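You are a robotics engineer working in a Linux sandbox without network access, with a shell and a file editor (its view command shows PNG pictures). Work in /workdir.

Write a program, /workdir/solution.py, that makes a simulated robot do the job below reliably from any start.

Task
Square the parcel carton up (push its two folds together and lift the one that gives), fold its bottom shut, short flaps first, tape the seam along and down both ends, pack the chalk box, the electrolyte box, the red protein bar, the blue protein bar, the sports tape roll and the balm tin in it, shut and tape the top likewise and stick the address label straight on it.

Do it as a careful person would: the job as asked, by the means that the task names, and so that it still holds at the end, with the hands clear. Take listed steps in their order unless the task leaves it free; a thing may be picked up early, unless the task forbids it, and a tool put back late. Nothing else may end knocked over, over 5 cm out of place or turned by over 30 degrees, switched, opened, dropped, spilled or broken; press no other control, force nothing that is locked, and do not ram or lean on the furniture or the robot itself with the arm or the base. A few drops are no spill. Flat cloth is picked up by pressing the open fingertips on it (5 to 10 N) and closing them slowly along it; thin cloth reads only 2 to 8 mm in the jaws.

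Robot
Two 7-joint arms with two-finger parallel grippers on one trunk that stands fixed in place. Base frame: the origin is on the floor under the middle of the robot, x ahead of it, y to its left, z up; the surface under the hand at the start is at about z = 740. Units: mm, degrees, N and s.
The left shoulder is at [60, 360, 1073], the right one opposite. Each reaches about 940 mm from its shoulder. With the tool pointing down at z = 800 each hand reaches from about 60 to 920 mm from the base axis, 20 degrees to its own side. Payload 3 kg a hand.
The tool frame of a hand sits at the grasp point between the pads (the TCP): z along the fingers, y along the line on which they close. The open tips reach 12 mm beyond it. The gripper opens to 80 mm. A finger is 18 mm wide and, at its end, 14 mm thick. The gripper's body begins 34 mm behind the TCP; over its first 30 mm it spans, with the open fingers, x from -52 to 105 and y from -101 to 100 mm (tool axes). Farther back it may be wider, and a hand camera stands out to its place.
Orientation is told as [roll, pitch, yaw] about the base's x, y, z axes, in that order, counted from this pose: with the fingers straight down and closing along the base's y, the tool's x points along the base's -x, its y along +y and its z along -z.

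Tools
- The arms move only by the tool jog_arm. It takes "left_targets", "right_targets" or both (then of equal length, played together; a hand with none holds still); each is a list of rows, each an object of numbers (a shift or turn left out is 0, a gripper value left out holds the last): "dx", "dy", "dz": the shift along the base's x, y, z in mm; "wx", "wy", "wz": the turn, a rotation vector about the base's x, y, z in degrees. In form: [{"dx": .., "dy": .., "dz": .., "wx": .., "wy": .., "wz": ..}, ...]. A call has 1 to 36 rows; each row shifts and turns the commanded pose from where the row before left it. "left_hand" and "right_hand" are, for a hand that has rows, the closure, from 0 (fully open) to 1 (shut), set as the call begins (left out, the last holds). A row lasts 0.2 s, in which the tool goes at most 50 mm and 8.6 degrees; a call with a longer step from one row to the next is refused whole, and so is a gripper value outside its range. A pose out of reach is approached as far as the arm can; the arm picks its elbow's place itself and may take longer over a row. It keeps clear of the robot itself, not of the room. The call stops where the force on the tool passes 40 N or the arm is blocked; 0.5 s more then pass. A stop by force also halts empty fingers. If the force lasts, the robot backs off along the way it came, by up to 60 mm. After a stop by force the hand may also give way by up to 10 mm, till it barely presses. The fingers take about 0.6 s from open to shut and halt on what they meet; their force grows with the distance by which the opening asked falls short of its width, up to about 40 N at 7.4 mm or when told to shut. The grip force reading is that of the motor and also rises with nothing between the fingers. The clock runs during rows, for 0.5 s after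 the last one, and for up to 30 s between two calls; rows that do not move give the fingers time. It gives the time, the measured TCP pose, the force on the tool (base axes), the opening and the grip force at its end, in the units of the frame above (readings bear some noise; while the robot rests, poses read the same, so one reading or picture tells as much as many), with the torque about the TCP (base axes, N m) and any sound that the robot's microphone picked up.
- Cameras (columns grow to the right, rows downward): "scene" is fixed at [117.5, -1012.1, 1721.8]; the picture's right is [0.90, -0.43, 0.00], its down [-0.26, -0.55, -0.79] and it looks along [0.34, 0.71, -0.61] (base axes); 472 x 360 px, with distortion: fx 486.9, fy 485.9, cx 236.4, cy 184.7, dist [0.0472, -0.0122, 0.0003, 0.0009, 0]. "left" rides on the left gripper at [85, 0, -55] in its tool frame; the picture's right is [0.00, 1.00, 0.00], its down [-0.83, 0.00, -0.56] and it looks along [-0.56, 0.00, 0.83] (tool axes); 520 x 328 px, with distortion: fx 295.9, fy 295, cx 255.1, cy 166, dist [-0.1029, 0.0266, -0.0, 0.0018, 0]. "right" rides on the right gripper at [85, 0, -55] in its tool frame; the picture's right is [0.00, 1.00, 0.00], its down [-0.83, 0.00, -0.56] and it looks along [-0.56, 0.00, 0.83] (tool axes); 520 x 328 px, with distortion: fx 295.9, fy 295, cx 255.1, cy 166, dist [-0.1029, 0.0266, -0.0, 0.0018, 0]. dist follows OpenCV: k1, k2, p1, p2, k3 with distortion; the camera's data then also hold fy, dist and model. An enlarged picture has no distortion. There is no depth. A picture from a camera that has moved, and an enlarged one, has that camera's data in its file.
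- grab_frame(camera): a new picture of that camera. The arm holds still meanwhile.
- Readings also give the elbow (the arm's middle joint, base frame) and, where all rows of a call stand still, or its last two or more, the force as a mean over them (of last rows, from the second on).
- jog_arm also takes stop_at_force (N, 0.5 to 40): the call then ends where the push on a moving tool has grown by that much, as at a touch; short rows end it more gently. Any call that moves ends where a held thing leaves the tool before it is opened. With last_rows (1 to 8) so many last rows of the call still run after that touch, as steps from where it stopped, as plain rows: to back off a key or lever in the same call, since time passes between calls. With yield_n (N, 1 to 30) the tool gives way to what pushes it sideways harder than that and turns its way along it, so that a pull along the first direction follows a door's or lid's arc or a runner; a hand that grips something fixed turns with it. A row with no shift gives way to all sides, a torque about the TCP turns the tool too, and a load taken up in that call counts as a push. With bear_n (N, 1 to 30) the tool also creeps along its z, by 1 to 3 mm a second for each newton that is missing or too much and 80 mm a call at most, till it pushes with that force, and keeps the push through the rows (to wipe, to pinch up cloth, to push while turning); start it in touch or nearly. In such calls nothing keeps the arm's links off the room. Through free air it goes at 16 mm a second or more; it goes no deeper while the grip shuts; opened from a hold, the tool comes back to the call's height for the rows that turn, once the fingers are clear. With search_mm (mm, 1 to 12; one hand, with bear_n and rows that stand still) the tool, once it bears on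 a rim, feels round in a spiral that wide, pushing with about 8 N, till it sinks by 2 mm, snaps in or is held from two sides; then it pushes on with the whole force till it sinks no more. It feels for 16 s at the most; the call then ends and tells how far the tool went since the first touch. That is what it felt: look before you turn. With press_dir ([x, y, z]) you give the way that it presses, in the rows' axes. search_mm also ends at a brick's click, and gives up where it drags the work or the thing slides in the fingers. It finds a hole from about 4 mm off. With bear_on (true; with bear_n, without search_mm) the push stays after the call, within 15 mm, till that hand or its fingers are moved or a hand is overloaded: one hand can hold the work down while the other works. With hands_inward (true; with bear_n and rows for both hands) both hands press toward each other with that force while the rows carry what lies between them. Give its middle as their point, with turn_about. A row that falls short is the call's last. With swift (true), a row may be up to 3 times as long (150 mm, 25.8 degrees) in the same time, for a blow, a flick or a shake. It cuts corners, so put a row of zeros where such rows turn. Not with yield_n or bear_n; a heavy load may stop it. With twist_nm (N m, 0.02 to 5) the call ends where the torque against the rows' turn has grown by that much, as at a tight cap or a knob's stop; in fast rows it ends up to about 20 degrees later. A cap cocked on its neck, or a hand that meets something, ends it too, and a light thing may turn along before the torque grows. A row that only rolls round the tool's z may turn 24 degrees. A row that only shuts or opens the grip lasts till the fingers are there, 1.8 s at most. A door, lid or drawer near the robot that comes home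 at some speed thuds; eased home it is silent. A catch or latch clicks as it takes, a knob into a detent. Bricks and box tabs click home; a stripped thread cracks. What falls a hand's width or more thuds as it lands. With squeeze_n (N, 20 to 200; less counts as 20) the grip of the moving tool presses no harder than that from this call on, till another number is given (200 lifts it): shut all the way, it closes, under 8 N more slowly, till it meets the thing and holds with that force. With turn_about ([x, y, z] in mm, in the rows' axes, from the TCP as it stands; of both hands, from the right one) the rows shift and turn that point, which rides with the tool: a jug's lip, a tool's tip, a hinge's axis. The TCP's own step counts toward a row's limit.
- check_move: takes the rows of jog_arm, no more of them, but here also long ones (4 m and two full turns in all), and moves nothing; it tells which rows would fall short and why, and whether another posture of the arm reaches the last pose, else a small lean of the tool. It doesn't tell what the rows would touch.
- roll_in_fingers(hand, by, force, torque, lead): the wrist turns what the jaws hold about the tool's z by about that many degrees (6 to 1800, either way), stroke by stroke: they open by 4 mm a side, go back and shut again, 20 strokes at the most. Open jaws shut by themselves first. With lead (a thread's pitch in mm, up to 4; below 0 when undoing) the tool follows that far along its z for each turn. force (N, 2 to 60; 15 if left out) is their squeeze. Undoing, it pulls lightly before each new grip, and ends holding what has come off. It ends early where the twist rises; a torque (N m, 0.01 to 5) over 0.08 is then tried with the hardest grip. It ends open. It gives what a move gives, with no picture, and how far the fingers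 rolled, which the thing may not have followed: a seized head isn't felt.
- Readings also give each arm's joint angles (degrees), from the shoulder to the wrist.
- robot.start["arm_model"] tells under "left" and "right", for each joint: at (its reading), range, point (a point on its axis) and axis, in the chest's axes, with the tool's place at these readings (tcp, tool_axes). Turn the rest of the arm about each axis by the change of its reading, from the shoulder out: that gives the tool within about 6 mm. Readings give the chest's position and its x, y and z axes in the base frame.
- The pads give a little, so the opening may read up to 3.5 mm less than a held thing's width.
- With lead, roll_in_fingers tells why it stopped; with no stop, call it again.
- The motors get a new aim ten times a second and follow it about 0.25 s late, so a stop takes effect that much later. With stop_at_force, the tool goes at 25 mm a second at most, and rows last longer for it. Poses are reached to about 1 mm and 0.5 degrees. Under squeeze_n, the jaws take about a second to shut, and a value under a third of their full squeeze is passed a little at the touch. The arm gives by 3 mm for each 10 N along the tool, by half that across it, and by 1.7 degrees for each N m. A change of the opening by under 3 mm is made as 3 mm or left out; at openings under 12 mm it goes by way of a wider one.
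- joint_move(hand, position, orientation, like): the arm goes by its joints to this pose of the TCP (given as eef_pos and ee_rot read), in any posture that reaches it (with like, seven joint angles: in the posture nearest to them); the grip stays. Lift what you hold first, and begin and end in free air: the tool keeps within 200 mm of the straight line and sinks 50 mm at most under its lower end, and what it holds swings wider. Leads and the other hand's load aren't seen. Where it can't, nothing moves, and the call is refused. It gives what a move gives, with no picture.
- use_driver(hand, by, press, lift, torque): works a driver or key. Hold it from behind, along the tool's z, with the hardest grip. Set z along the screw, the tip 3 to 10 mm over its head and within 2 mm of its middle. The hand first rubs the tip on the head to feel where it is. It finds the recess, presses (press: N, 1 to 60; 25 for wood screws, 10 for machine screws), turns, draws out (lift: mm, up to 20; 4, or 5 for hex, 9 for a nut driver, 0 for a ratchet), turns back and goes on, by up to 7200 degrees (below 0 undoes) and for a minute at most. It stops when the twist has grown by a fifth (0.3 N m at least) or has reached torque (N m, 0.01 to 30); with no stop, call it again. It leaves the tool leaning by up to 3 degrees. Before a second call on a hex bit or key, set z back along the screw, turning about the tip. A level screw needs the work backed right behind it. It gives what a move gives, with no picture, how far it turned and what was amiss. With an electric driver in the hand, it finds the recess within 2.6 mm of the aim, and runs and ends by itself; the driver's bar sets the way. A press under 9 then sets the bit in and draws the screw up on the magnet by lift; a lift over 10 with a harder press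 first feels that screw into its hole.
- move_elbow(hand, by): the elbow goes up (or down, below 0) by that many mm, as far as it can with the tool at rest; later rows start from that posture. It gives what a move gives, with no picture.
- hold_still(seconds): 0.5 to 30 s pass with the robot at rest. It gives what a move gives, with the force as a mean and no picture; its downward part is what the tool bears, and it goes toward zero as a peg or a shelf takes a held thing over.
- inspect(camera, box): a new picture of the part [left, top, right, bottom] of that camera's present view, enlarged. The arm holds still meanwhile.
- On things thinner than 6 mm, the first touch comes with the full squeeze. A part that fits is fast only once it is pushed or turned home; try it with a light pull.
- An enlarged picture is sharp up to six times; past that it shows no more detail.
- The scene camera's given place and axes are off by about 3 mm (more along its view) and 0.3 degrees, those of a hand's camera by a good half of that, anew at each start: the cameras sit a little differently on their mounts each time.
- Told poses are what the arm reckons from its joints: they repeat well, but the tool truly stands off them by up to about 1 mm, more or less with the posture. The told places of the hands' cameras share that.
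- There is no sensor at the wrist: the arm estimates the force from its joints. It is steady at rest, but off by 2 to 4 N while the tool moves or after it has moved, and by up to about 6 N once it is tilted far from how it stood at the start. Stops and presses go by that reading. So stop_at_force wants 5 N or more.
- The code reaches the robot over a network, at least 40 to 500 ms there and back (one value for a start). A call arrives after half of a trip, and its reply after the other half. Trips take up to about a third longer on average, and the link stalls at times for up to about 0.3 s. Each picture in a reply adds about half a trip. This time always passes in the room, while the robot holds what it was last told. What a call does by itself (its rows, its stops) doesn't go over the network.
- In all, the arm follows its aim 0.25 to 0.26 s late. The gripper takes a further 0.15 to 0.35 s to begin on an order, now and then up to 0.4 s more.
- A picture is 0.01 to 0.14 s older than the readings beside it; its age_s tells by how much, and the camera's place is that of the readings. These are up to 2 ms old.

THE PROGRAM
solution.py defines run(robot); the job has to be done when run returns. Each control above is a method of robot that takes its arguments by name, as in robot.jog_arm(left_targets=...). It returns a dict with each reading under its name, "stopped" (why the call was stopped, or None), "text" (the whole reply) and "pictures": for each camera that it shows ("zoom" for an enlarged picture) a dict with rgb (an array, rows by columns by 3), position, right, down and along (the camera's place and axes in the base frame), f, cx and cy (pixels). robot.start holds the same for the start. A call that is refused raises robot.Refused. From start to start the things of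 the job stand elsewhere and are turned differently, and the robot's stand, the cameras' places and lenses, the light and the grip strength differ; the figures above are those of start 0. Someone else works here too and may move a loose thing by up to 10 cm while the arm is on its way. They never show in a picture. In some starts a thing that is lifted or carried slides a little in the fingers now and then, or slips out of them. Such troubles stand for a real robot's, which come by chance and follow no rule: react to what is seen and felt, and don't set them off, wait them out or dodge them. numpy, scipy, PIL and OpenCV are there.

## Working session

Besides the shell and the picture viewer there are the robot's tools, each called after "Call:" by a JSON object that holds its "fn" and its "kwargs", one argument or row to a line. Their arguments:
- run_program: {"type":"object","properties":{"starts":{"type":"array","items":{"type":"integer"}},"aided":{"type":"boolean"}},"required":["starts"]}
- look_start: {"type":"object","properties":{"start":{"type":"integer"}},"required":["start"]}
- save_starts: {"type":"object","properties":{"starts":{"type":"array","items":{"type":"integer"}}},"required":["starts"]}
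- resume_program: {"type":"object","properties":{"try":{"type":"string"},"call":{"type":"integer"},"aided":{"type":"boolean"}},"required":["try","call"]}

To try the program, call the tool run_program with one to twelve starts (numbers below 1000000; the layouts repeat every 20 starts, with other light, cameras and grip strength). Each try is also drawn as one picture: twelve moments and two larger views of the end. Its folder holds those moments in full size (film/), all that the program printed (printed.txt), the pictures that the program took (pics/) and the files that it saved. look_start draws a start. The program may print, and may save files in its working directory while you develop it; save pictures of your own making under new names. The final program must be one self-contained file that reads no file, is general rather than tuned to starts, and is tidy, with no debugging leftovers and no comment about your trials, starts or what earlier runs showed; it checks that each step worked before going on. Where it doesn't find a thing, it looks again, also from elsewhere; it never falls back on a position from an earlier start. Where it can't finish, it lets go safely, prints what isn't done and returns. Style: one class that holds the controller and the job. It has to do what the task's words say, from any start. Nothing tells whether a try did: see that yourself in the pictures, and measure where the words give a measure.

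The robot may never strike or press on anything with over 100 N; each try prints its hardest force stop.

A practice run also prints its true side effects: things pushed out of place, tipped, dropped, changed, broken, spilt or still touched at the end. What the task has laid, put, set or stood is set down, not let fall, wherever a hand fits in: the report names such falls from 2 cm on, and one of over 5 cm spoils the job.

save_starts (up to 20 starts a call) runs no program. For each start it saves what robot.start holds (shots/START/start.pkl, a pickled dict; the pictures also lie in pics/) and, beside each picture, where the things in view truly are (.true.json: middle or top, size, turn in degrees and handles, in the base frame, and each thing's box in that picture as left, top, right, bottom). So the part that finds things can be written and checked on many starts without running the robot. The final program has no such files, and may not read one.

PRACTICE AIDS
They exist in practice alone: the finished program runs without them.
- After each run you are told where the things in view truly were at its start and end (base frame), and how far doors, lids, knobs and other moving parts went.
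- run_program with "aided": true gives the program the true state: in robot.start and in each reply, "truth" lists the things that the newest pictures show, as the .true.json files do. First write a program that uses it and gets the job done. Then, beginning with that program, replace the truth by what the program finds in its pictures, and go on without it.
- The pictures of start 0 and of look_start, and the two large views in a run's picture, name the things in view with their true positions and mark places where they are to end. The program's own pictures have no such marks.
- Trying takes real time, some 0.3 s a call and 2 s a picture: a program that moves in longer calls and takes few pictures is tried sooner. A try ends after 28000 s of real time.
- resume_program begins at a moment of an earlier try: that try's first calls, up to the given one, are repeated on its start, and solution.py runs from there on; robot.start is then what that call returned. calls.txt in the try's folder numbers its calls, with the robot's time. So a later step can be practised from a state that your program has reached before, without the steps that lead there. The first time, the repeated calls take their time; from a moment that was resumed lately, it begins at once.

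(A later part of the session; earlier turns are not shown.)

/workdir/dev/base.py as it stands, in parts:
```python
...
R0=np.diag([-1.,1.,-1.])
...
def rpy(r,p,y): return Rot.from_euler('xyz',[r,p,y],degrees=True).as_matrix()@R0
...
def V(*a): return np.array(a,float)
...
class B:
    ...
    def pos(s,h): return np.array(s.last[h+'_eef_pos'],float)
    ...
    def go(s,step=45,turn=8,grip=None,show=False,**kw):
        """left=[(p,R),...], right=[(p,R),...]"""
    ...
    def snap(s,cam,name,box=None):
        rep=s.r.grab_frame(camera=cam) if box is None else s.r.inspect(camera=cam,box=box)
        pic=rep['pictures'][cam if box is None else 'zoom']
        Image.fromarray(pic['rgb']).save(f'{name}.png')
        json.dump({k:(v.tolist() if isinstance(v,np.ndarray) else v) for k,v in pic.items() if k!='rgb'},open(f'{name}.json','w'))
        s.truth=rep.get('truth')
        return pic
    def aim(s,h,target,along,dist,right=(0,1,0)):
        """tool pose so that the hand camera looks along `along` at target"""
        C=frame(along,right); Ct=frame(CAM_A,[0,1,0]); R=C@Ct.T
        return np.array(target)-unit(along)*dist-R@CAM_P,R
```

```bash
cd /workdir && ls -R runs/003_start4 | head -60; cut -c1-600 runs/003_start4/printed.txt; cat runs/003_start4/calls.txt | cut -c1-300
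```

```text
runs/003_start4:
calls.txt
feeder.json
feeder.png
feeder_z.json
feeder_z.png
film
film.png
gun_top.json
gun_top.png
gun_top_z.json
gun_top_z.png
leaf.json
leaf.png
leaf0.json
leaf0.png
leaf1.json
leaf1.png
leaf2.json
leaf2.png
leaf3.json
leaf3.png
pics
printed.txt
solution.py

runs/003_start4/film:
00_0s.png
01_0s.png
02_0s.png
03_6s.png
04_6s.png
05_6s.png
06_6s.png
07_6s.png
08_6s.png
09_10s.png
10_10s.png
11_10s.png

runs/003_start4/pics:
000_left.json
000_left.png
000_right.json
000_right.png
000_scene.json
000_scene.png
002_right.json
002_right.png
003_zoom.json
003_zoom.png
004_zoom.json
004_zoom.png
005_zoom.json
005_zoom.png
006_zoom.json
006_zoom.png
009_right.json
009_right.png
010_zoom.json
/workdir/runs/003_start4 ['.link', 'solution.py', 'printed.txt', 'pics'] True
dict_keys(['stopped', 'text', 'clock', 'left_eef_pos', 'left_ee_rot', 'left_wrist_force', 'left_ft_torque', 'left_opening', 'left_grasp_force', 'left_joint angles', 'left_elbow', 'right_eef_pos', 'right_ee_rot', 'right_wrist_force', 'right_ft_torque', 'right_opening', 'right_grasp_force', 'right_joint angles', 'right_elbow', 'chest position', 'chest axes', 'truth', 'pictures', 'arm_model'])
 t 1.2 | l p[486.9, 492.6, 1053.7] r[0.0, 0.0, 0.0] F[0.8, 1.8, 0.8] o79.9 | r p[619.0, -24.6, 1100.9] r[-0.1, -19.2, 0.0] F[2.3, 0.4, 0.9] o79.9
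clock: 1.2
left_eef_pos: [486.9, 492.6, 1053.7]
left_ee_rot: [0.0, 0.0, 0.0]
left_wrist_force: [0.8, 1.8, 0.8]
left_ft_torque: [-0.29, 0.05, -0.05]
left_opening: 79.9
left_grasp_force: 0.1
left_joint angles: [-19.1, -16.2, 1.8, 139.0, 0.6, 57.2, -17.7]
left_elbow: [53.1, 355.1, 1398.9]
right_eef_pos: [619.0, -24.6, 1100.9]
right_ee_rot: [-0.1, -19.2, 0.0]
right_wrist_force: [2.3, 0.4, 0.9]
right_ft_torque: [0.06, -0.01, 0.02]
right_opening: 79.9
right_grasp_force: 0.0
right_joint angles: [30.9, 8.8, 2.2, 107.7, -14.5, 48.1, 41.3]
right_elbow: [170.0, -291.0, 1373.0]
right joints allow a turn about the tool's z of: [80.0, -250.0]
chest position: [0.0, 0.2, 1073.1]
chest axes: [[1.0, 0.0, -0.0001], [0.0, 1.0, -0.0002], [0.0001, 0.0002, 1.0]] dict_keys([]) 0.7323074340820312
snap 0.5719921588897705
(327, 520, 3) {'position': array([ 520.9,  -24.4, 1125.6]), 'right': array([-7.0e-04,  1.0e+00, -1.8e-03]), 'down': array([0.5969, 0.0019, 0.8023]), 'along': array([ 8.023e-01, -6.000e-04, -5.969e-01]), 'f': 527.3, 'cx': 434.1, 'cy': 319.8, 'age_s': 0.026}
(327, 520, 3) {'position': array([ 520.9,  -24.4, 1125.5]), 'right': array([-7.0e-04,  1.0e+00, -1.9e-03]), 'down': array([0.597 , 0.0019, 0.8022]), 'along': array([ 8.022e-01, -7.000e-04, -5.970e-01]), 'f': 529.1, 'cx': 68.4, 'cy': 319.8, 'age_s': 0.044}
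(327, 520, 3) {'position': array([ 520.9,  -24.4, 1125.5]), 'right': array([-7.0e-04,  1.0e+00, -1.9e-03]), 'down': array([0.5971, 0.0019, 0.8022]), 'along': array([ 8.022e-01, -7.000e-04, -5.971e-01]), 'f': 530.1, 'cx': 434.4, 'cy': 30.1, 'age_s': 0.039}
(327, 520, 3) {'position': array([ 520.9,  -24.4, 1125.5]), 'right': array([-7.0e-04,  1.0e+00, -1.8e-03]), 'down': array([0.597 , 0.0019, 0.8022]), 'along': array([ 8.022e-01, -7.000e-04, -5.970e-01]), 'f': 531.7, 'cx': 68.0, 'cy': 30.0, 'age_s': 0.021}
 t 5.9 | l p[486.9, 492.3, 1053.9] r[0.0, 0.0, 0.0] F[0.0, 0.0, 1.4] o79.9 | r p[526.6, -306.1, 996.7] r[0.1, 34.1, 0.0] F[1.3, -0.2, -2.1] o79.9
[{"name": "parcel carton", "centre": [488.0, 65.0, 742.0], "size": [240.0, 101.0, 4.0], "yaw": -90.0, "tilt": 0, "foot_top_z": [740.0, 743.0]}, {"name": "chalk box", "centre": [519.0, 475.0, 757.0], "size": [70.0, 50.0, 34.0], "yaw": 150.0, "tilt": 0, "foot_top_z": [740.0, 774.0]}, {"name": "parcel carton inside", "top": [443.0, 65.0, 828.0], "size": [228.0, 158.0], "yaw": -90.0}, {"name": "electrolyte box", "centre": [626.0, 402.0, 753.0], "size": [82.0, 46.0, 26.0], "yaw": -99.0, "tilt": 0, "foot_top_z": [740.0, 766.0]}, {"name": "red protein bar", "centre": [570.0, 239.0, 749.0], "size": [9
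 t 8.6 | l p[487.0, 492.1, 1053.9] r[0.0, 0.0, 0.0] F[0.7, 0.0, -1.0] o79.9 | r p[565.0, -465.5, 969.5] r[0.2, 12.2, 0.3] F[-0.4, -0.2, -0.1] o79.9
[{"name": "parcel carton", "centre": [488.0, 65.0, 742.0], "size": [240.0, 101.0, 4.0], "yaw": -90.0, "tilt": 0, "foot_top_z": [740.0, 743.0]}, {"name": "chalk box", "centre": [519.0, 475.0, 757.0], "size": [70.0, 50.0, 34.0], "yaw": 150.0, "tilt": 0, "foot_top_z": [740.0, 774.0]}, {"name": "parcel carton inside", "top": [443.0, 65.0, 828.0], "size": [228.0, 158.0], "yaw": -90.0}, {"name": "electrolyte box", "centre": [626.0, 402.0, 753.0], "size": [82.0, 46.0, 26.0], "yaw": -99.0, "tilt": 0, "foot_top_z": [740.0, 766.0]}, {"name": "red protein bar", "centre": [570.0, 239.0, 749.0], "size": [9
1 1.2 s jog_arm
2 1.5 s grab_frame
3 2.0 s inspect
4 2.5 s inspect
5 2.9 s inspect
6 3.4 s inspect
7 5.9 s jog_arm
8 6.2 s grab_frame
9 6.7 s inspect
10 8.6 s jog_arm
11 8.9 s grab_frame
12 9.3 s inspect
```

View /workdir/runs/003_start4/film.png

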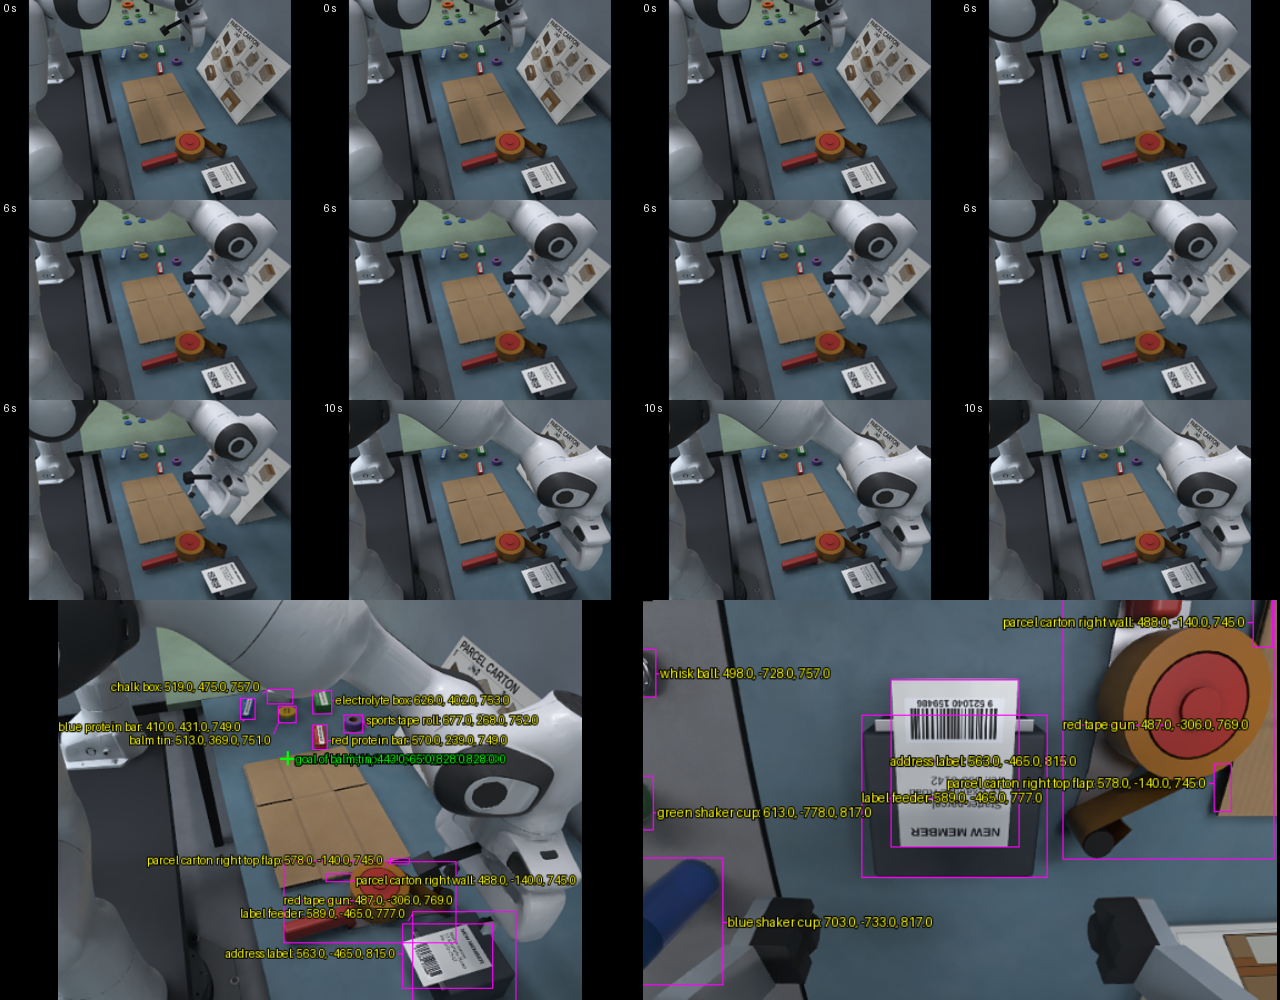

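```bash
cd /workdir && cat > dev/mont.py <<'EOF'
import sys
from PIL import Image, ImageDraw
# mont.py out cols scale [-r] files...
out,cols,scale=sys.argv[1],int(sys.argv[2]),float(sys.argv[3]); fs=sys.argv[4:]
rot=False
if fs[0]=='-r': rot=True; fs=fs[1:]
ims=[Image.open(f).convert('RGB') for f in fs]
if rot: ims=[i.rotate(180) for i in ims]
ims=[i.resize((int(i.width*scale),int(i.height*scale)),Image.LANCZOS) for i in ims]
w=max(i.width for i in ims); h=max(i.height for i in ims)
M=Image.new('RGB',(w*cols,h*((len(ims)+cols-1)//cols)))
for k,(i,f) in enumerate(zip(ims,fs)):
    M.paste(i,((k%cols)*w,(k//cols)*h)); ImageDraw.Draw(M).text(((k%cols)*w+3,(k//cols)*h+2),f.split('/')[-1][:-4],fill=(255,255,0))
M.save(out)
EOF
cd runs/003_start4; python3 ../../dev/mont.py /tmp/a.png 2 1.6 -r leaf3.png leaf2.png leaf1.png leaf0.png; python3 ../../dev/mont.py /tmp/b.png 2 1.6 gun_top.png gun_top_z.png feeder.png feeder_z.png
```

```text
(no output)
```

View /tmp/a.png

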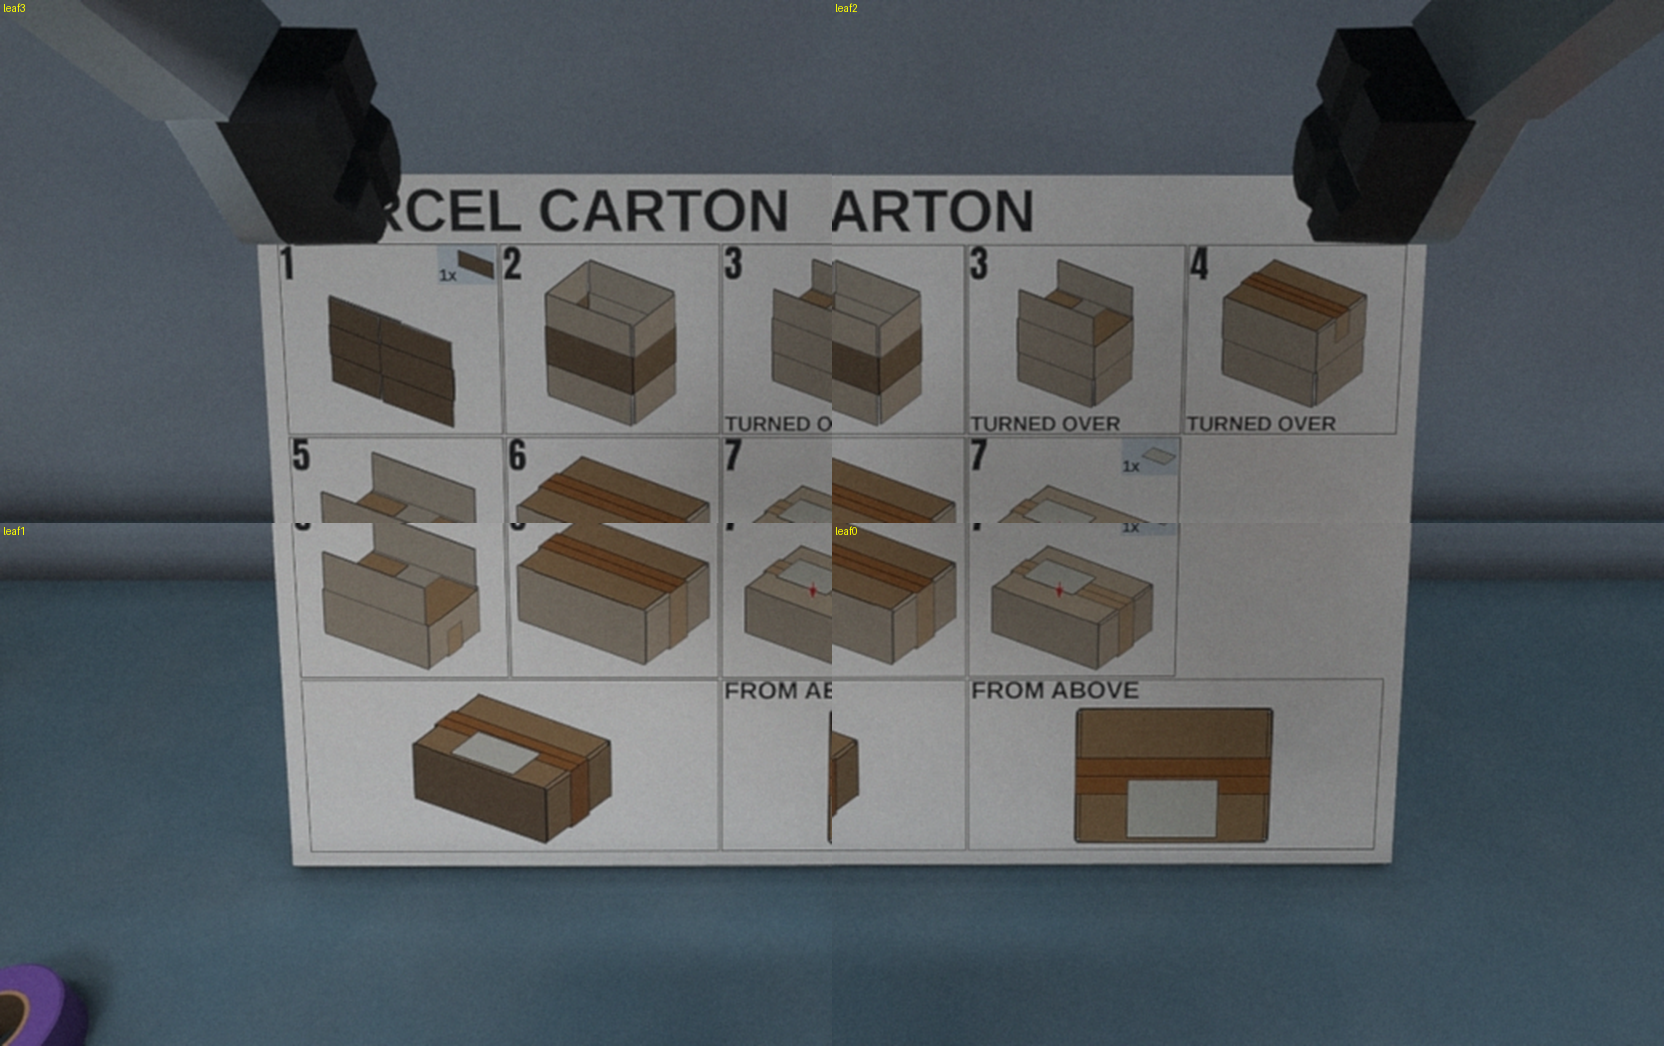

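View /tmp/b.png

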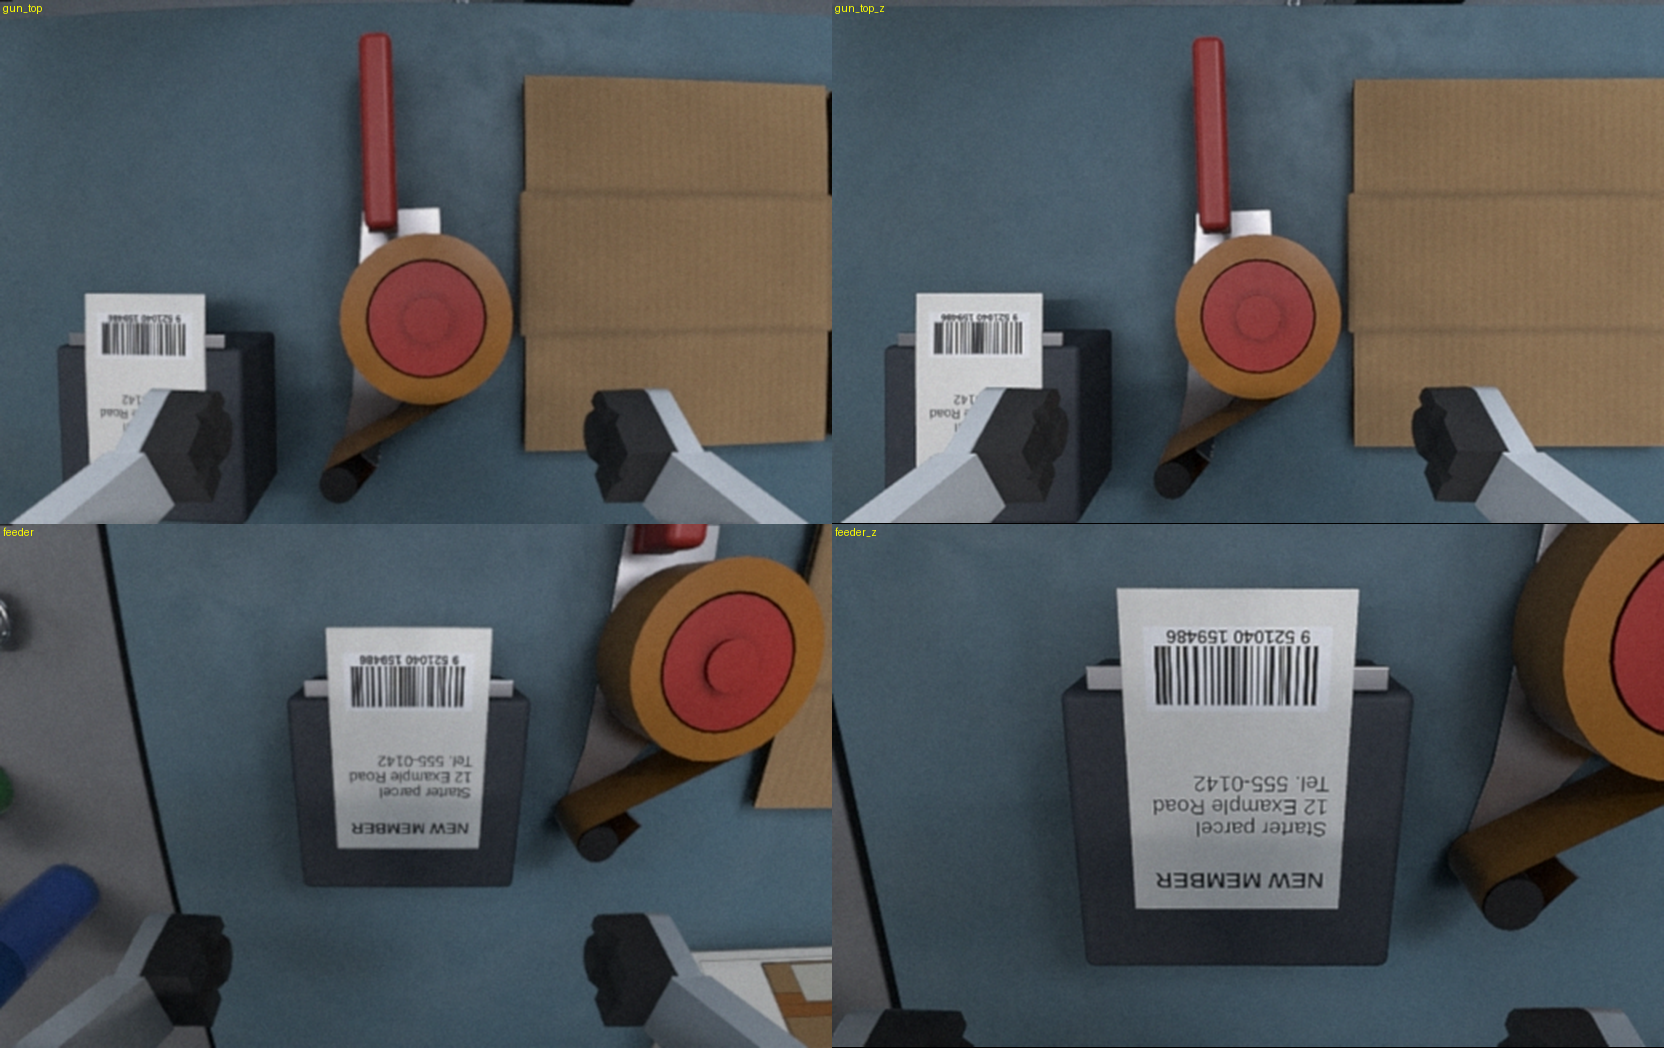

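```bash
cd /workdir && cat > dev/e1.py <<'EOF'
def run(robot):
    b=B(robot)
    def zoom(h,P,name,half=50):
        pic=b.snap(h,name)
        d=np.array(P)-pic['position']; z=d@pic['along']
        u=pic['cx']+pic['f']*(d@pic['right'])/z; v=pic['cy']+pic['f']*(d@pic['down'])/z
        b.snap(h,name+'z',[int(u-half*1.58),int(v-half),int(u+half*1.58),int(v+half)])
    n=V(615,-345,770)
    b.go(right=b.aim('right',n,V(0.0,0,-1),230),show=True); zoom('right',n,'n0',55)
    b.go(right=b.aim('right',n,V(0.0,-0.6,-1),230,right=(-1,0,0)),show=True); zoom('right',n,'n1',55)
    b.go(right=b.aim('right',n,V(-0.6,-0.5,-1),230,right=(-1,1,0)),show=True); zoom('right',n,'n2',55)
    b.go(right=b.aim('right',n,V(0.0,0,-1),260),show=True)
    b.go(right=b.aim('right',n,V(0.0,0.8,-1),250,right=(1,0,0)),show=True); zoom('right',n,'n3',55)
    b.go(right=b.aim('right',V(450,-320,770),V(0.0,0.9,-1),280,right=(1,0,0)),show=True); zoom('right',V(450,-320,770),'n4',90)
    b.go(right=b.aim('right',V(450,-320,770),V(0.9,0.0,-1),280),show=True); zoom('right',V(450,-320,770),'n5',90)
    c=V(400,-225,745)
    b.go(right=b.aim('right',c,V(1.3,0.2,-1),230),show=True); zoom('right',c,'c0',50)
    b.go(right=(V(500,-300,1050),R0),show=True)
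    c=V(400,185,745)
    b.go(left=b.aim('left',c,V(1.3,-0.2,-1),230),show=True); zoom('left',c,'c1',50)
    c=V(488,185,745)
    b.go(left=b.aim('left',c,V(0,-1.3,-1),230,right=(1,0,0)),show=True); zoom('left',c,'c2',70)
    c=V(488,-20,745)
    b.go(left=b.aim('left',c,V(0,0,-1),380),show=True); b.snap('left','c3')
    print(json.dumps(b.truth),file=open('truth.json','w'))
EOF
cat dev/base.py dev/e1.py > solution.py
```

```text
(no output)
```

Call:
{"fn": "run_program", "kwargs": {
  "starts": [4],
  "aided": true
}}

```text
start 4: the program ran to its end; ended at 41 s after 31 calls; force stops 0; side effects: none; picture: runs/004_start4/film.png
truly, at the start (base frame, mm): parcel carton middle [488.0, 65.0, 742.0], turned -90.0 degrees; chalk box middle [519.0, 475.0, 757.0], turned 150.0 degrees; parcel carton inside top [443.0, 65.0, 828.0], turned -90.0 degrees; electrolyte box middle [626.0, 402.0, 753.0], turned -99.0 degrees; red protein bar middle [570.0, 239.0, 749.0], turned -102.0 degrees; blue protein bar middle [410.0, 431.0, 749.0], turned -109.0 degrees; sports tape roll middle [677.0, 268.0, 752.0], turned -38.0 degrees; balm tin middle [513.0, 369.0, 751.0], turned -104.0 degrees; address label middle [563.0, -465.0, 815.0], turned -90.0 degrees; parcel carton front top flap middle [582.0, 65.0, 742.0], turned to 0.0 degrees (shut 90.0, open 0.0); parcel carton back top flap middle [582.0, -105.0, 752.0], turned to 0.0 degrees (shut 90.0, open 0.0); parcel carton left top flap middle [578.0, 100.0, 749.0], turned to 0.0 degrees (shut 90.0, open 0.0); parcel carton right top flap middle [578.0, -140.0, 745.0], turned to -0.0 degrees (shut 90.0, open 0.0); parcel carton back wall middle [488.0, -105.0, 752.0], turned to 178.0 degrees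 (shut 90.0, open 0.0); leaflet middle [857.0, -25.0, 873.0], turned -90.0 degrees; parcel carton left wall middle [488.0, 100.0, 749.0], turned to 2.0 degrees (shut 90.0, open 0.0)
truly, at the end (base frame, mm): parcel carton middle [488.0, 65.0, 742.0], turned -90.0 degrees; chalk box middle [519.0, 475.0, 757.0], turned 150.0 degrees; parcel carton inside top [443.0, 65.0, 828.0], turned -90.0 degrees; electrolyte box middle [626.0, 402.0, 753.0], turned -99.0 degrees; red protein bar middle [570.0, 239.0, 749.0], turned -102.0 degrees; blue protein bar middle [410.0, 431.0, 749.0], turned -109.0 degrees; sports tape roll middle [677.0, 268.0, 752.0], turned -38.0 degrees; balm tin middle [513.0, 369.0, 751.0], turned -104.0 degrees; address label middle [563.0, -465.0, 815.0], turned -90.0 degrees; red tape gun middle [487.0, -306.0, 769.0], turned 2.0 degrees; parcel carton back wall middle [488.0, -105.0, 752.0], turned to 178.0 degrees (shut 90.0, open 0.0); parcel carton back top flap middle [582.0, -105.0, 752.0], turned to 0.0 degrees (shut 90.0, open 0.0); parcel carton front top flap middle [582.0, 65.0, 742.0], turned to 0.0 degrees (shut 90.0, open 0.0); parcel carton left wall middle [488.0, 100.0, 749.0], turned to 2.0 degrees (shut 90.0, open 0.0); parcel carton left top flap middle [578.0, 100.0, 749.0], turned to 0.0 degrees (shut 90.0, open 0.0); parcel carton right wall middle [488.0, -140.0, 745.0], turned to 2.0 degrees (shut 90.0, open 0.0)
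truly, parts that move: parcel carton front top flap turns from 90 (shut) to 0 (open) degrees: 0 at the start, 0 to 0 on the way, 0 at the end; parcel carton back top flap turns from 90 (shut) to 0 (open) degrees: 0 at the start, 0 to 0 on the way, 0 at the end; parcel carton left top flap turns from 90 (shut) to 0 (open) degrees: 0 at the start, 0 to 0 on the way, 0 at the end; parcel carton right top flap turns from 90 (shut) to 0 (open) degrees: -0 at the start, -0 to -0 on the way, -0 at the end; parcel carton back wall turns from 90 (shut) to 0 (open) degrees: 178 at the start, 178 to 178 on the way, 178 at the end; parcel carton left wall turns from 90 (shut) to 0 (open) degrees: 2 at the start, 2 to 2 on the way, 2 at the end; parcel carton right wall turns from 90 (shut) to 0 (open) degrees: 2 at the start, 2 to 2 on the way, 2 at the end; parcel carton right bottom flap turns from 90 (shut) to 0 (open) degrees: -0 at the start, -0 to -0 on the way, -0 at the end
 t 2.5 | l p[486.6, 492.8, 1053.9] r[0.0, -0.1, 0.0] F[0.7, 0.8, 0.4] o79.9 | r p[654.6, -344.5, 907.7] r[0.4, 34.0, 0.2] F[1.2, 0.5, 0.0] o79.9
 t 6.6 | l p[486.9, 492.5, 1054.0] r[0.0, 0.0, 0.0] F[1.0, 1.7, 0.5] o79.9 | r p[614.6, -240.5, 866.4] r[-0.9, 65.2, 89.5] F[2.4, -1.7, -2.5] o79.9
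 t 9.5 | l p[486.7, 492.8, 1053.9] r[0.0, 0.0, 0.0] F[0.7, 0.4, 0.5] o79.9 | r p[674.8, -260.0, 856.8] r[6.9, 69.3, 63.7] F[0.4, -2.8, -2.4] o79.9
 t 13.1 | l p[486.9, 492.1, 1054.0] r[0.0, 0.0, 0.0] F[0.7, 1.8, 0.1] o79.9 | r p[654.5, -345.0, 937.4] r[0.2, 33.9, -0.1] F[1.0, 1.6, -1.8] o79.9
 t 16.6 | l p[486.9, 492.3, 1054.0] r[0.0, 0.0, 0.0] F[1.3, -0.5, 0.7] o79.9 | r p[616.0, -473.6, 866.7] r[0.5, 72.7, -89.3] F[-2.2, 3.6, 1.8] o79.9
 t 19.3 | l p[486.9, 492.3, 1054.0] r[0.0, 0.0, 0.0] F[0.6, 1.2, 1.2] o79.9 | r p[450.1, -474.6, 882.2] r[-0.2, 76.0, -90.1] F[-1.3, 4.5, 0.7] o79.9
 t 24.6 | l p[487.0, 492.0, 1054.1] r[0.1, -0.1, 0.0] F[0.8, -1.1, -0.6] o79.9 | r p[353.9, -320.7, 936.1] r[0.0, -7.9, -0.4] F[0.9, -0.7, -0.7] o79.9
 t 26.8 | l p[486.9, 492.6, 1054.0] r[0.0, 0.0, 0.0] F[0.5, -0.5, 0.8] o79.9 | r p[347.0, -303.4, 920.7] r[0.8, -10.1, 0.9] F[1.5, 0.1, 1.9] o79.9
 t 29.5 | l p[486.8, 492.5, 1054.1] r[0.1, -0.1, 0.0] F[0.3, 0.7, -0.5] o79.9 | r p[499.8, -300.9, 1050.1] r[0.0, 0.0, -0.2] F[0.7, 0.3, -0.6] o79.9
 t 32.7 | l p[351.5, 257.6, 896.9] r[-3.5, -14.8, -3.5] F[1.5, 0.3, 0.4] o79.9 | r p[499.4, -300.1, 1050.0] r[0.1, -0.3, -0.2] F[-0.3, -1.1, 0.3] o79.9
 t 36.5 | l p[486.8, 269.9, 859.5] r[-0.1, -18.4, -90.2] F[-1.3, 1.0, -1.3] o79.9 | r p[499.3, -300.0, 1050.0] r[0.1, -0.3, -0.2] F[-0.7, -1.4, -0.7] o79.9
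 t 40.9 | l p[526.8, -20.3, 1032.4] r[0.7, 34.1, 0.6] F[-1.2, -0.1, 0.9] o79.9 | r p[499.5, -300.0, 1049.9] r[0.1, -0.3, -0.1] F[0.0, 0.6, 0.1] o79.9
```

```bash
cd /workdir/runs/004_start4; python3 ../../dev/mont.py /tmp/a.png 2 1.5 n0z.png n1z.png n2z.png n3z.png n4z.png n5z.png; python3 ../../dev/mont.py /tmp/b.png 2 1.5 c0z.png c1z.png c2z.png c3.png; python3 -c "
import json
for t in json.load(open('truth.json')):
    if 'carton' in t['name']: print(t)
"
```

```text
{'name': 'parcel carton', 'centre': [488.0, 65.0, 742.0], 'size': [240.0, 101.0, 4.0], 'yaw': -90.0, 'tilt': 0, 'foot_top_z': [740.0, 743.0]}
{'name': 'parcel carton inside', 'top': [443.0, 65.0, 828.0], 'size': [228.0, 158.0], 'yaw': -90.0}
{'name': 'parcel carton back wall', 'centre': [488.0, -105.0, 752.0], 'moves': 'turns', 'axis': [-1.0, 0.0, 0.0], 'pivot': [488.0, -225.0, 750.0], 'now': 178.0, 'shut_open': [90.0, 0.0]}
{'name': 'parcel carton back top flap', 'centre': [582.0, -105.0, 752.0], 'handles': [[617.0, -105.0, 752.0]], 'moves': 'turns', 'axis': [0.0, 1.0, 0.0], 'pivot': [539.0, -105.0, 752.0], 'now': 0.0, 'shut_open': [90.0, 0.0]}
{'name': 'parcel carton front top flap', 'centre': [582.0, 65.0, 742.0], 'handles': [[617.0, 65.0, 742.0]], 'moves': 'turns', 'axis': [0.0, -1.0, 0.0], 'pivot': [539.0, 65.0, 742.0], 'now': 0.0, 'shut_open': [90.0, 0.0]}
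{'name': 'parcel carton left wall', 'centre': [488.0, 100.0, 749.0], 'moves': 'turns', 'axis': [-1.0, 0.0, 0.0], 'pivot': [488.0, 15.0, 750.0], 'now': 2.0, 'shut_open': [90.0, 0.0]}
{'name': 'parcel carton left top flap', 'centre': [578.0, 100.0, 749.0], 'handles': [[613.0, 100.0, 749.0]], 'moves': 'turns', 'axis': [0.0, 1.0, -0.03], 'pivot': [535.0, 100.0, 749.0], 'now': 0.0, 'shut_open': [90.0, 0.0]}
{'name': 'parcel carton right wall', 'centre': [488.0, -140.0, 745.0], 'moves': 'turns', 'axis': [-1.0, 0.0, 0.0], 'pivot': [488.0, -55.0, 743.0], 'now': 2.0, 'shut_open': [90.0, 0.0]}
```

View /tmp/a.png

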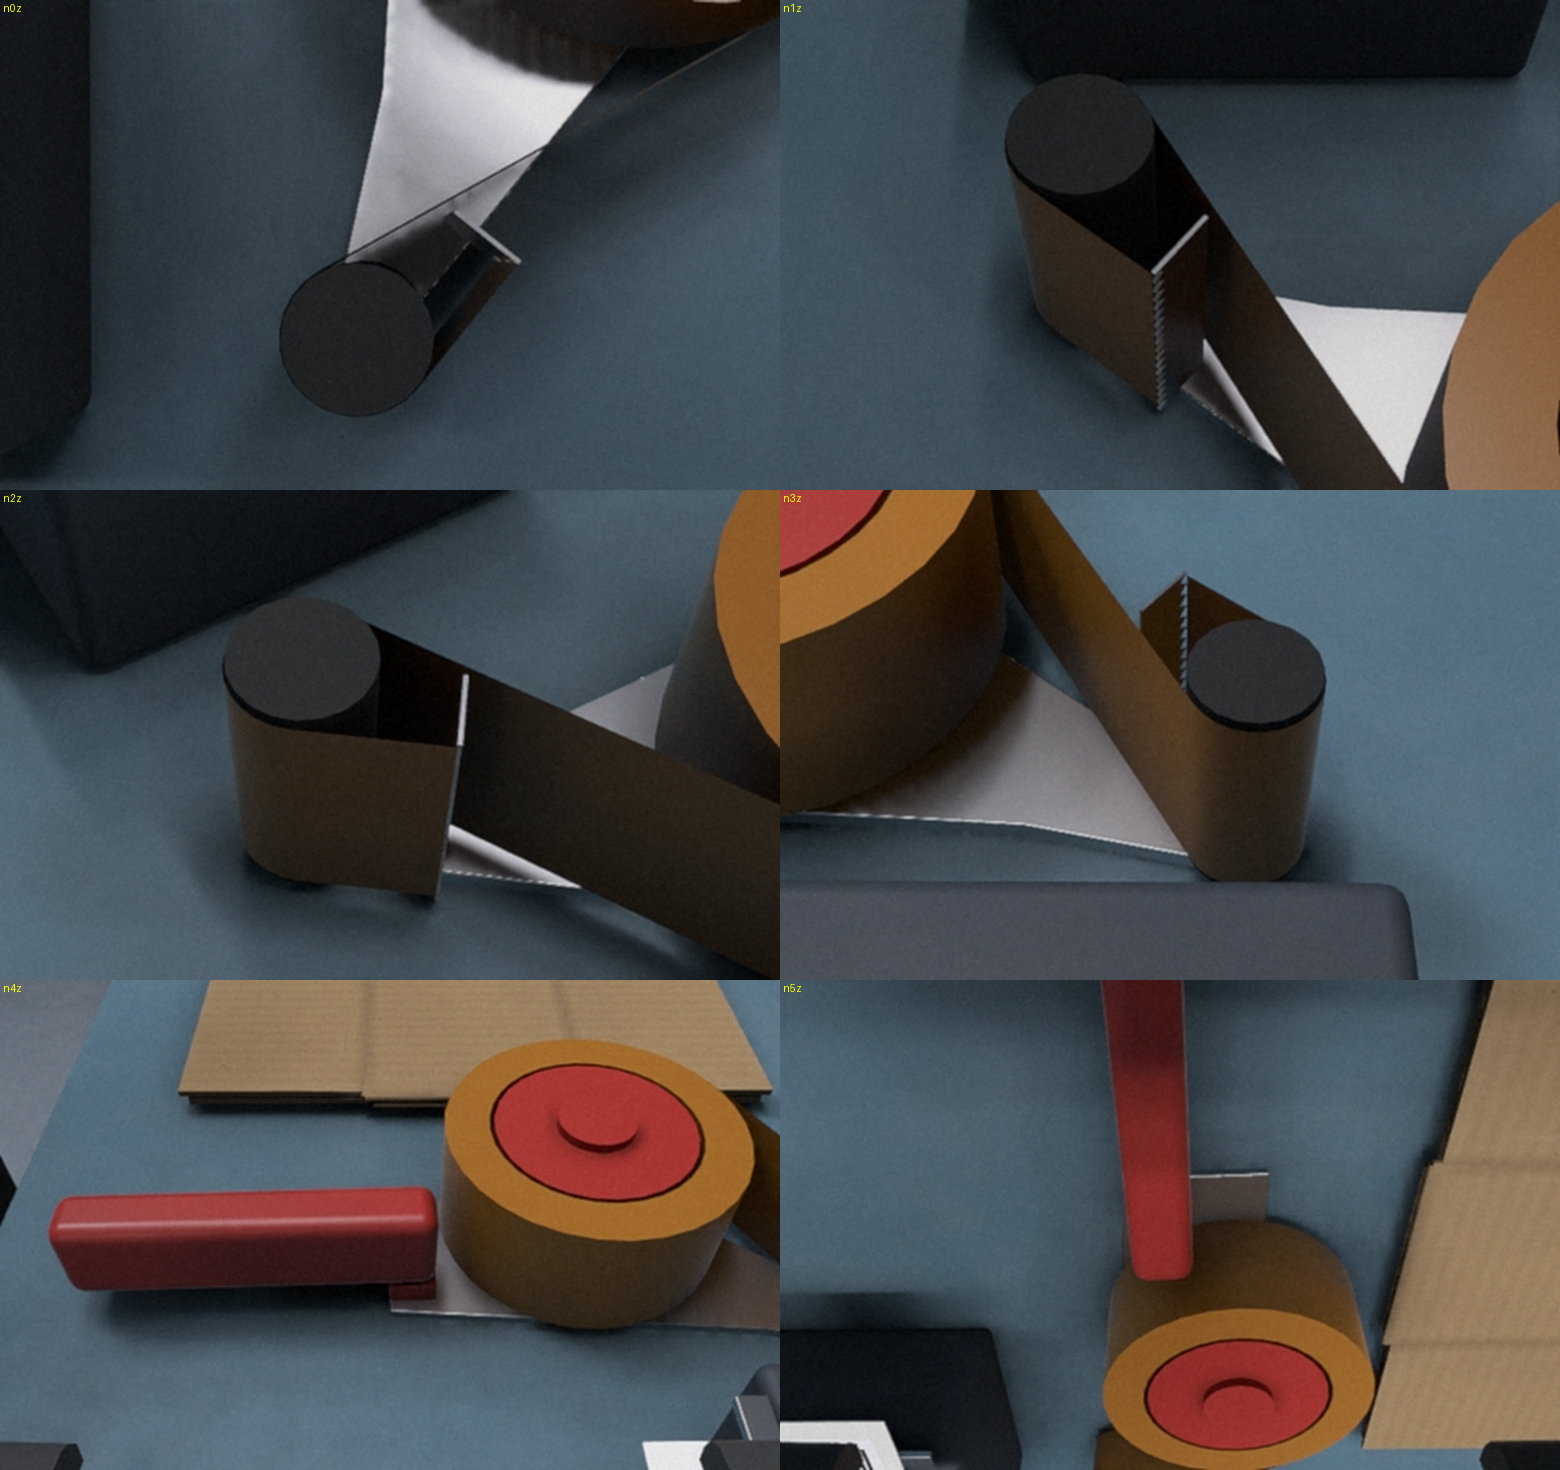

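View /tmp/b.png

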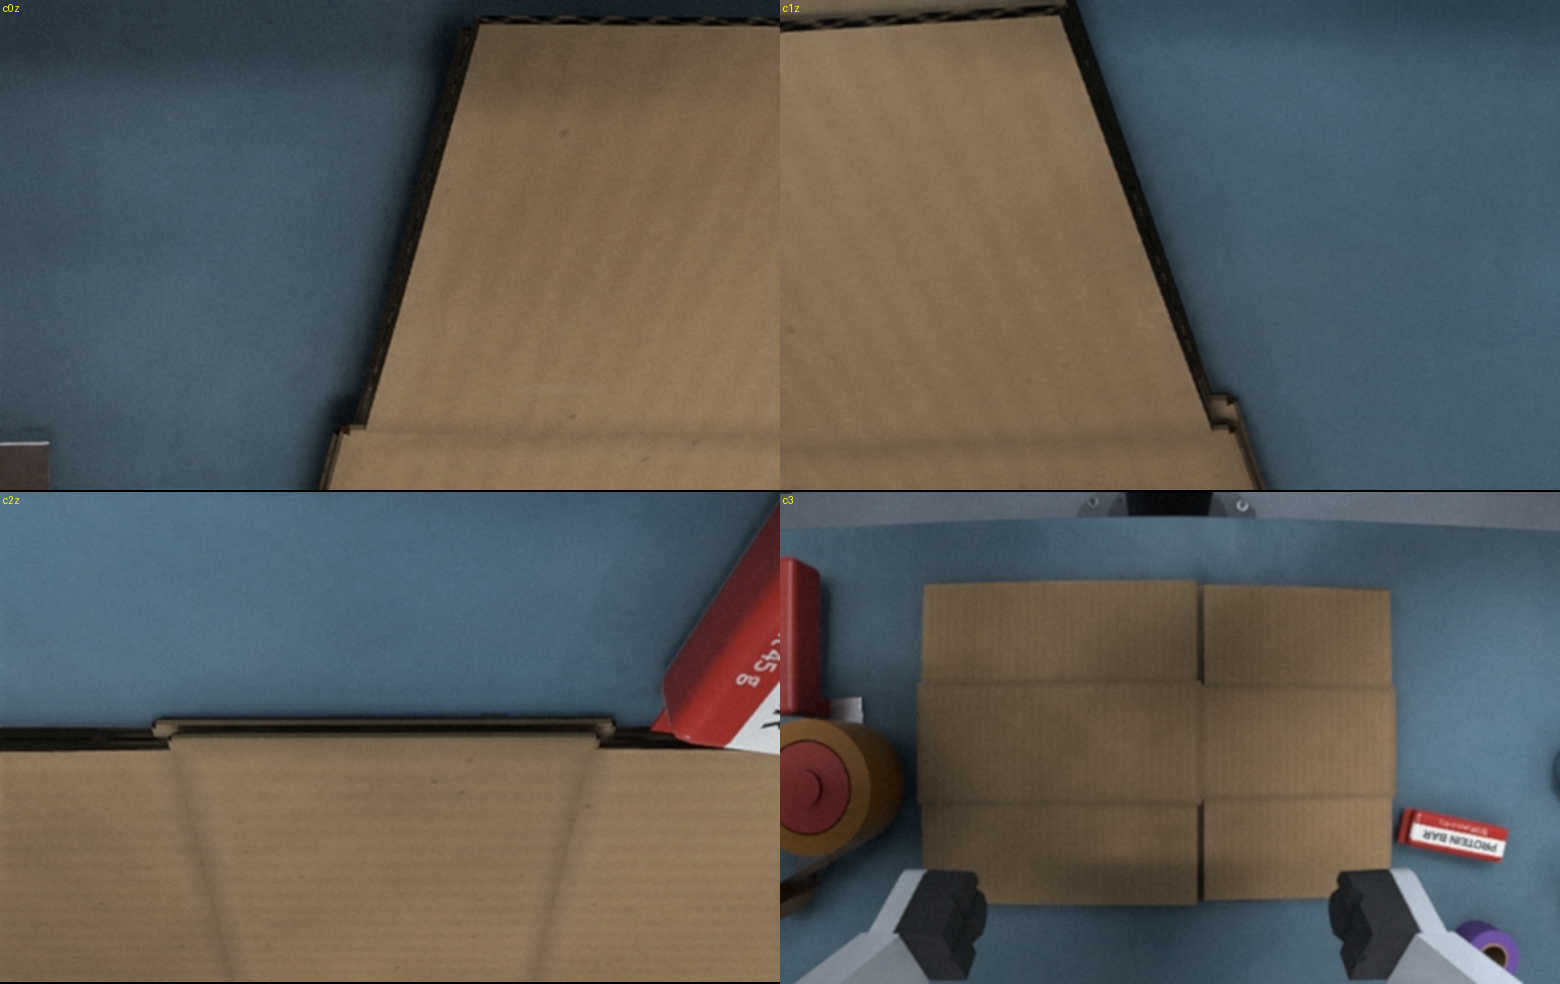

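```bash
cd /workdir
cat > dev/e1.py <<'EOF'
def run(robot):
    b=B(robot)
    b.go(right=(V(560,-60,1050),R0),left=b.aim('left',V(540,-60,1120),V(0,-1,0),420,right=(1,0,0)),show=True)
    b.snap('left','h0'); b.snap('left','h0z',[130,40,390,260])
    b.go(right=(V(560,-60,1050),rpy(0,0,90)))
    b.snap('left','h1'); b.snap('left','h1z',[130,40,390,260])
    b.go(right=(V(560,-60,1050),rpy(0,0,-45)))
    b.snap('left','h2'); 
    b.go(right=(V(470,-520,900),R0),left=(V(450,350,1050),R0),grip={'right':1.0})
    for (r,p,y) in [(0,0,0),(0,-30,0),(0,-45,0),(0,-60,0),(0,-70,0),(0,20,0),(0,35,0),(0,50,0),(0,60,0),(15,0,0),(25,0,0),(35,0,0),(-25,0,0),(-35,0,0)]:
        R=rpy(r,p,y)
        x=520 if p<0 else (420 if p>0 else 460)
        b.go(right=(V(x,-560,850),R))
        b.go(right=(V(x,-560,740),R),step=5,stop_at_force=5)
        print((r,p,y),'z',round(b.pos('right')[2]-740,1),b.last['right_ee_rot'],b.last['right_wrist_force'],b.last['right_ft_torque'],b.last['right_opening'])
        b.go(right=(V(x,-560,850),None))
EOF
cat dev/base.py dev/e1.py > solution.py
```

```text
(no output)
```

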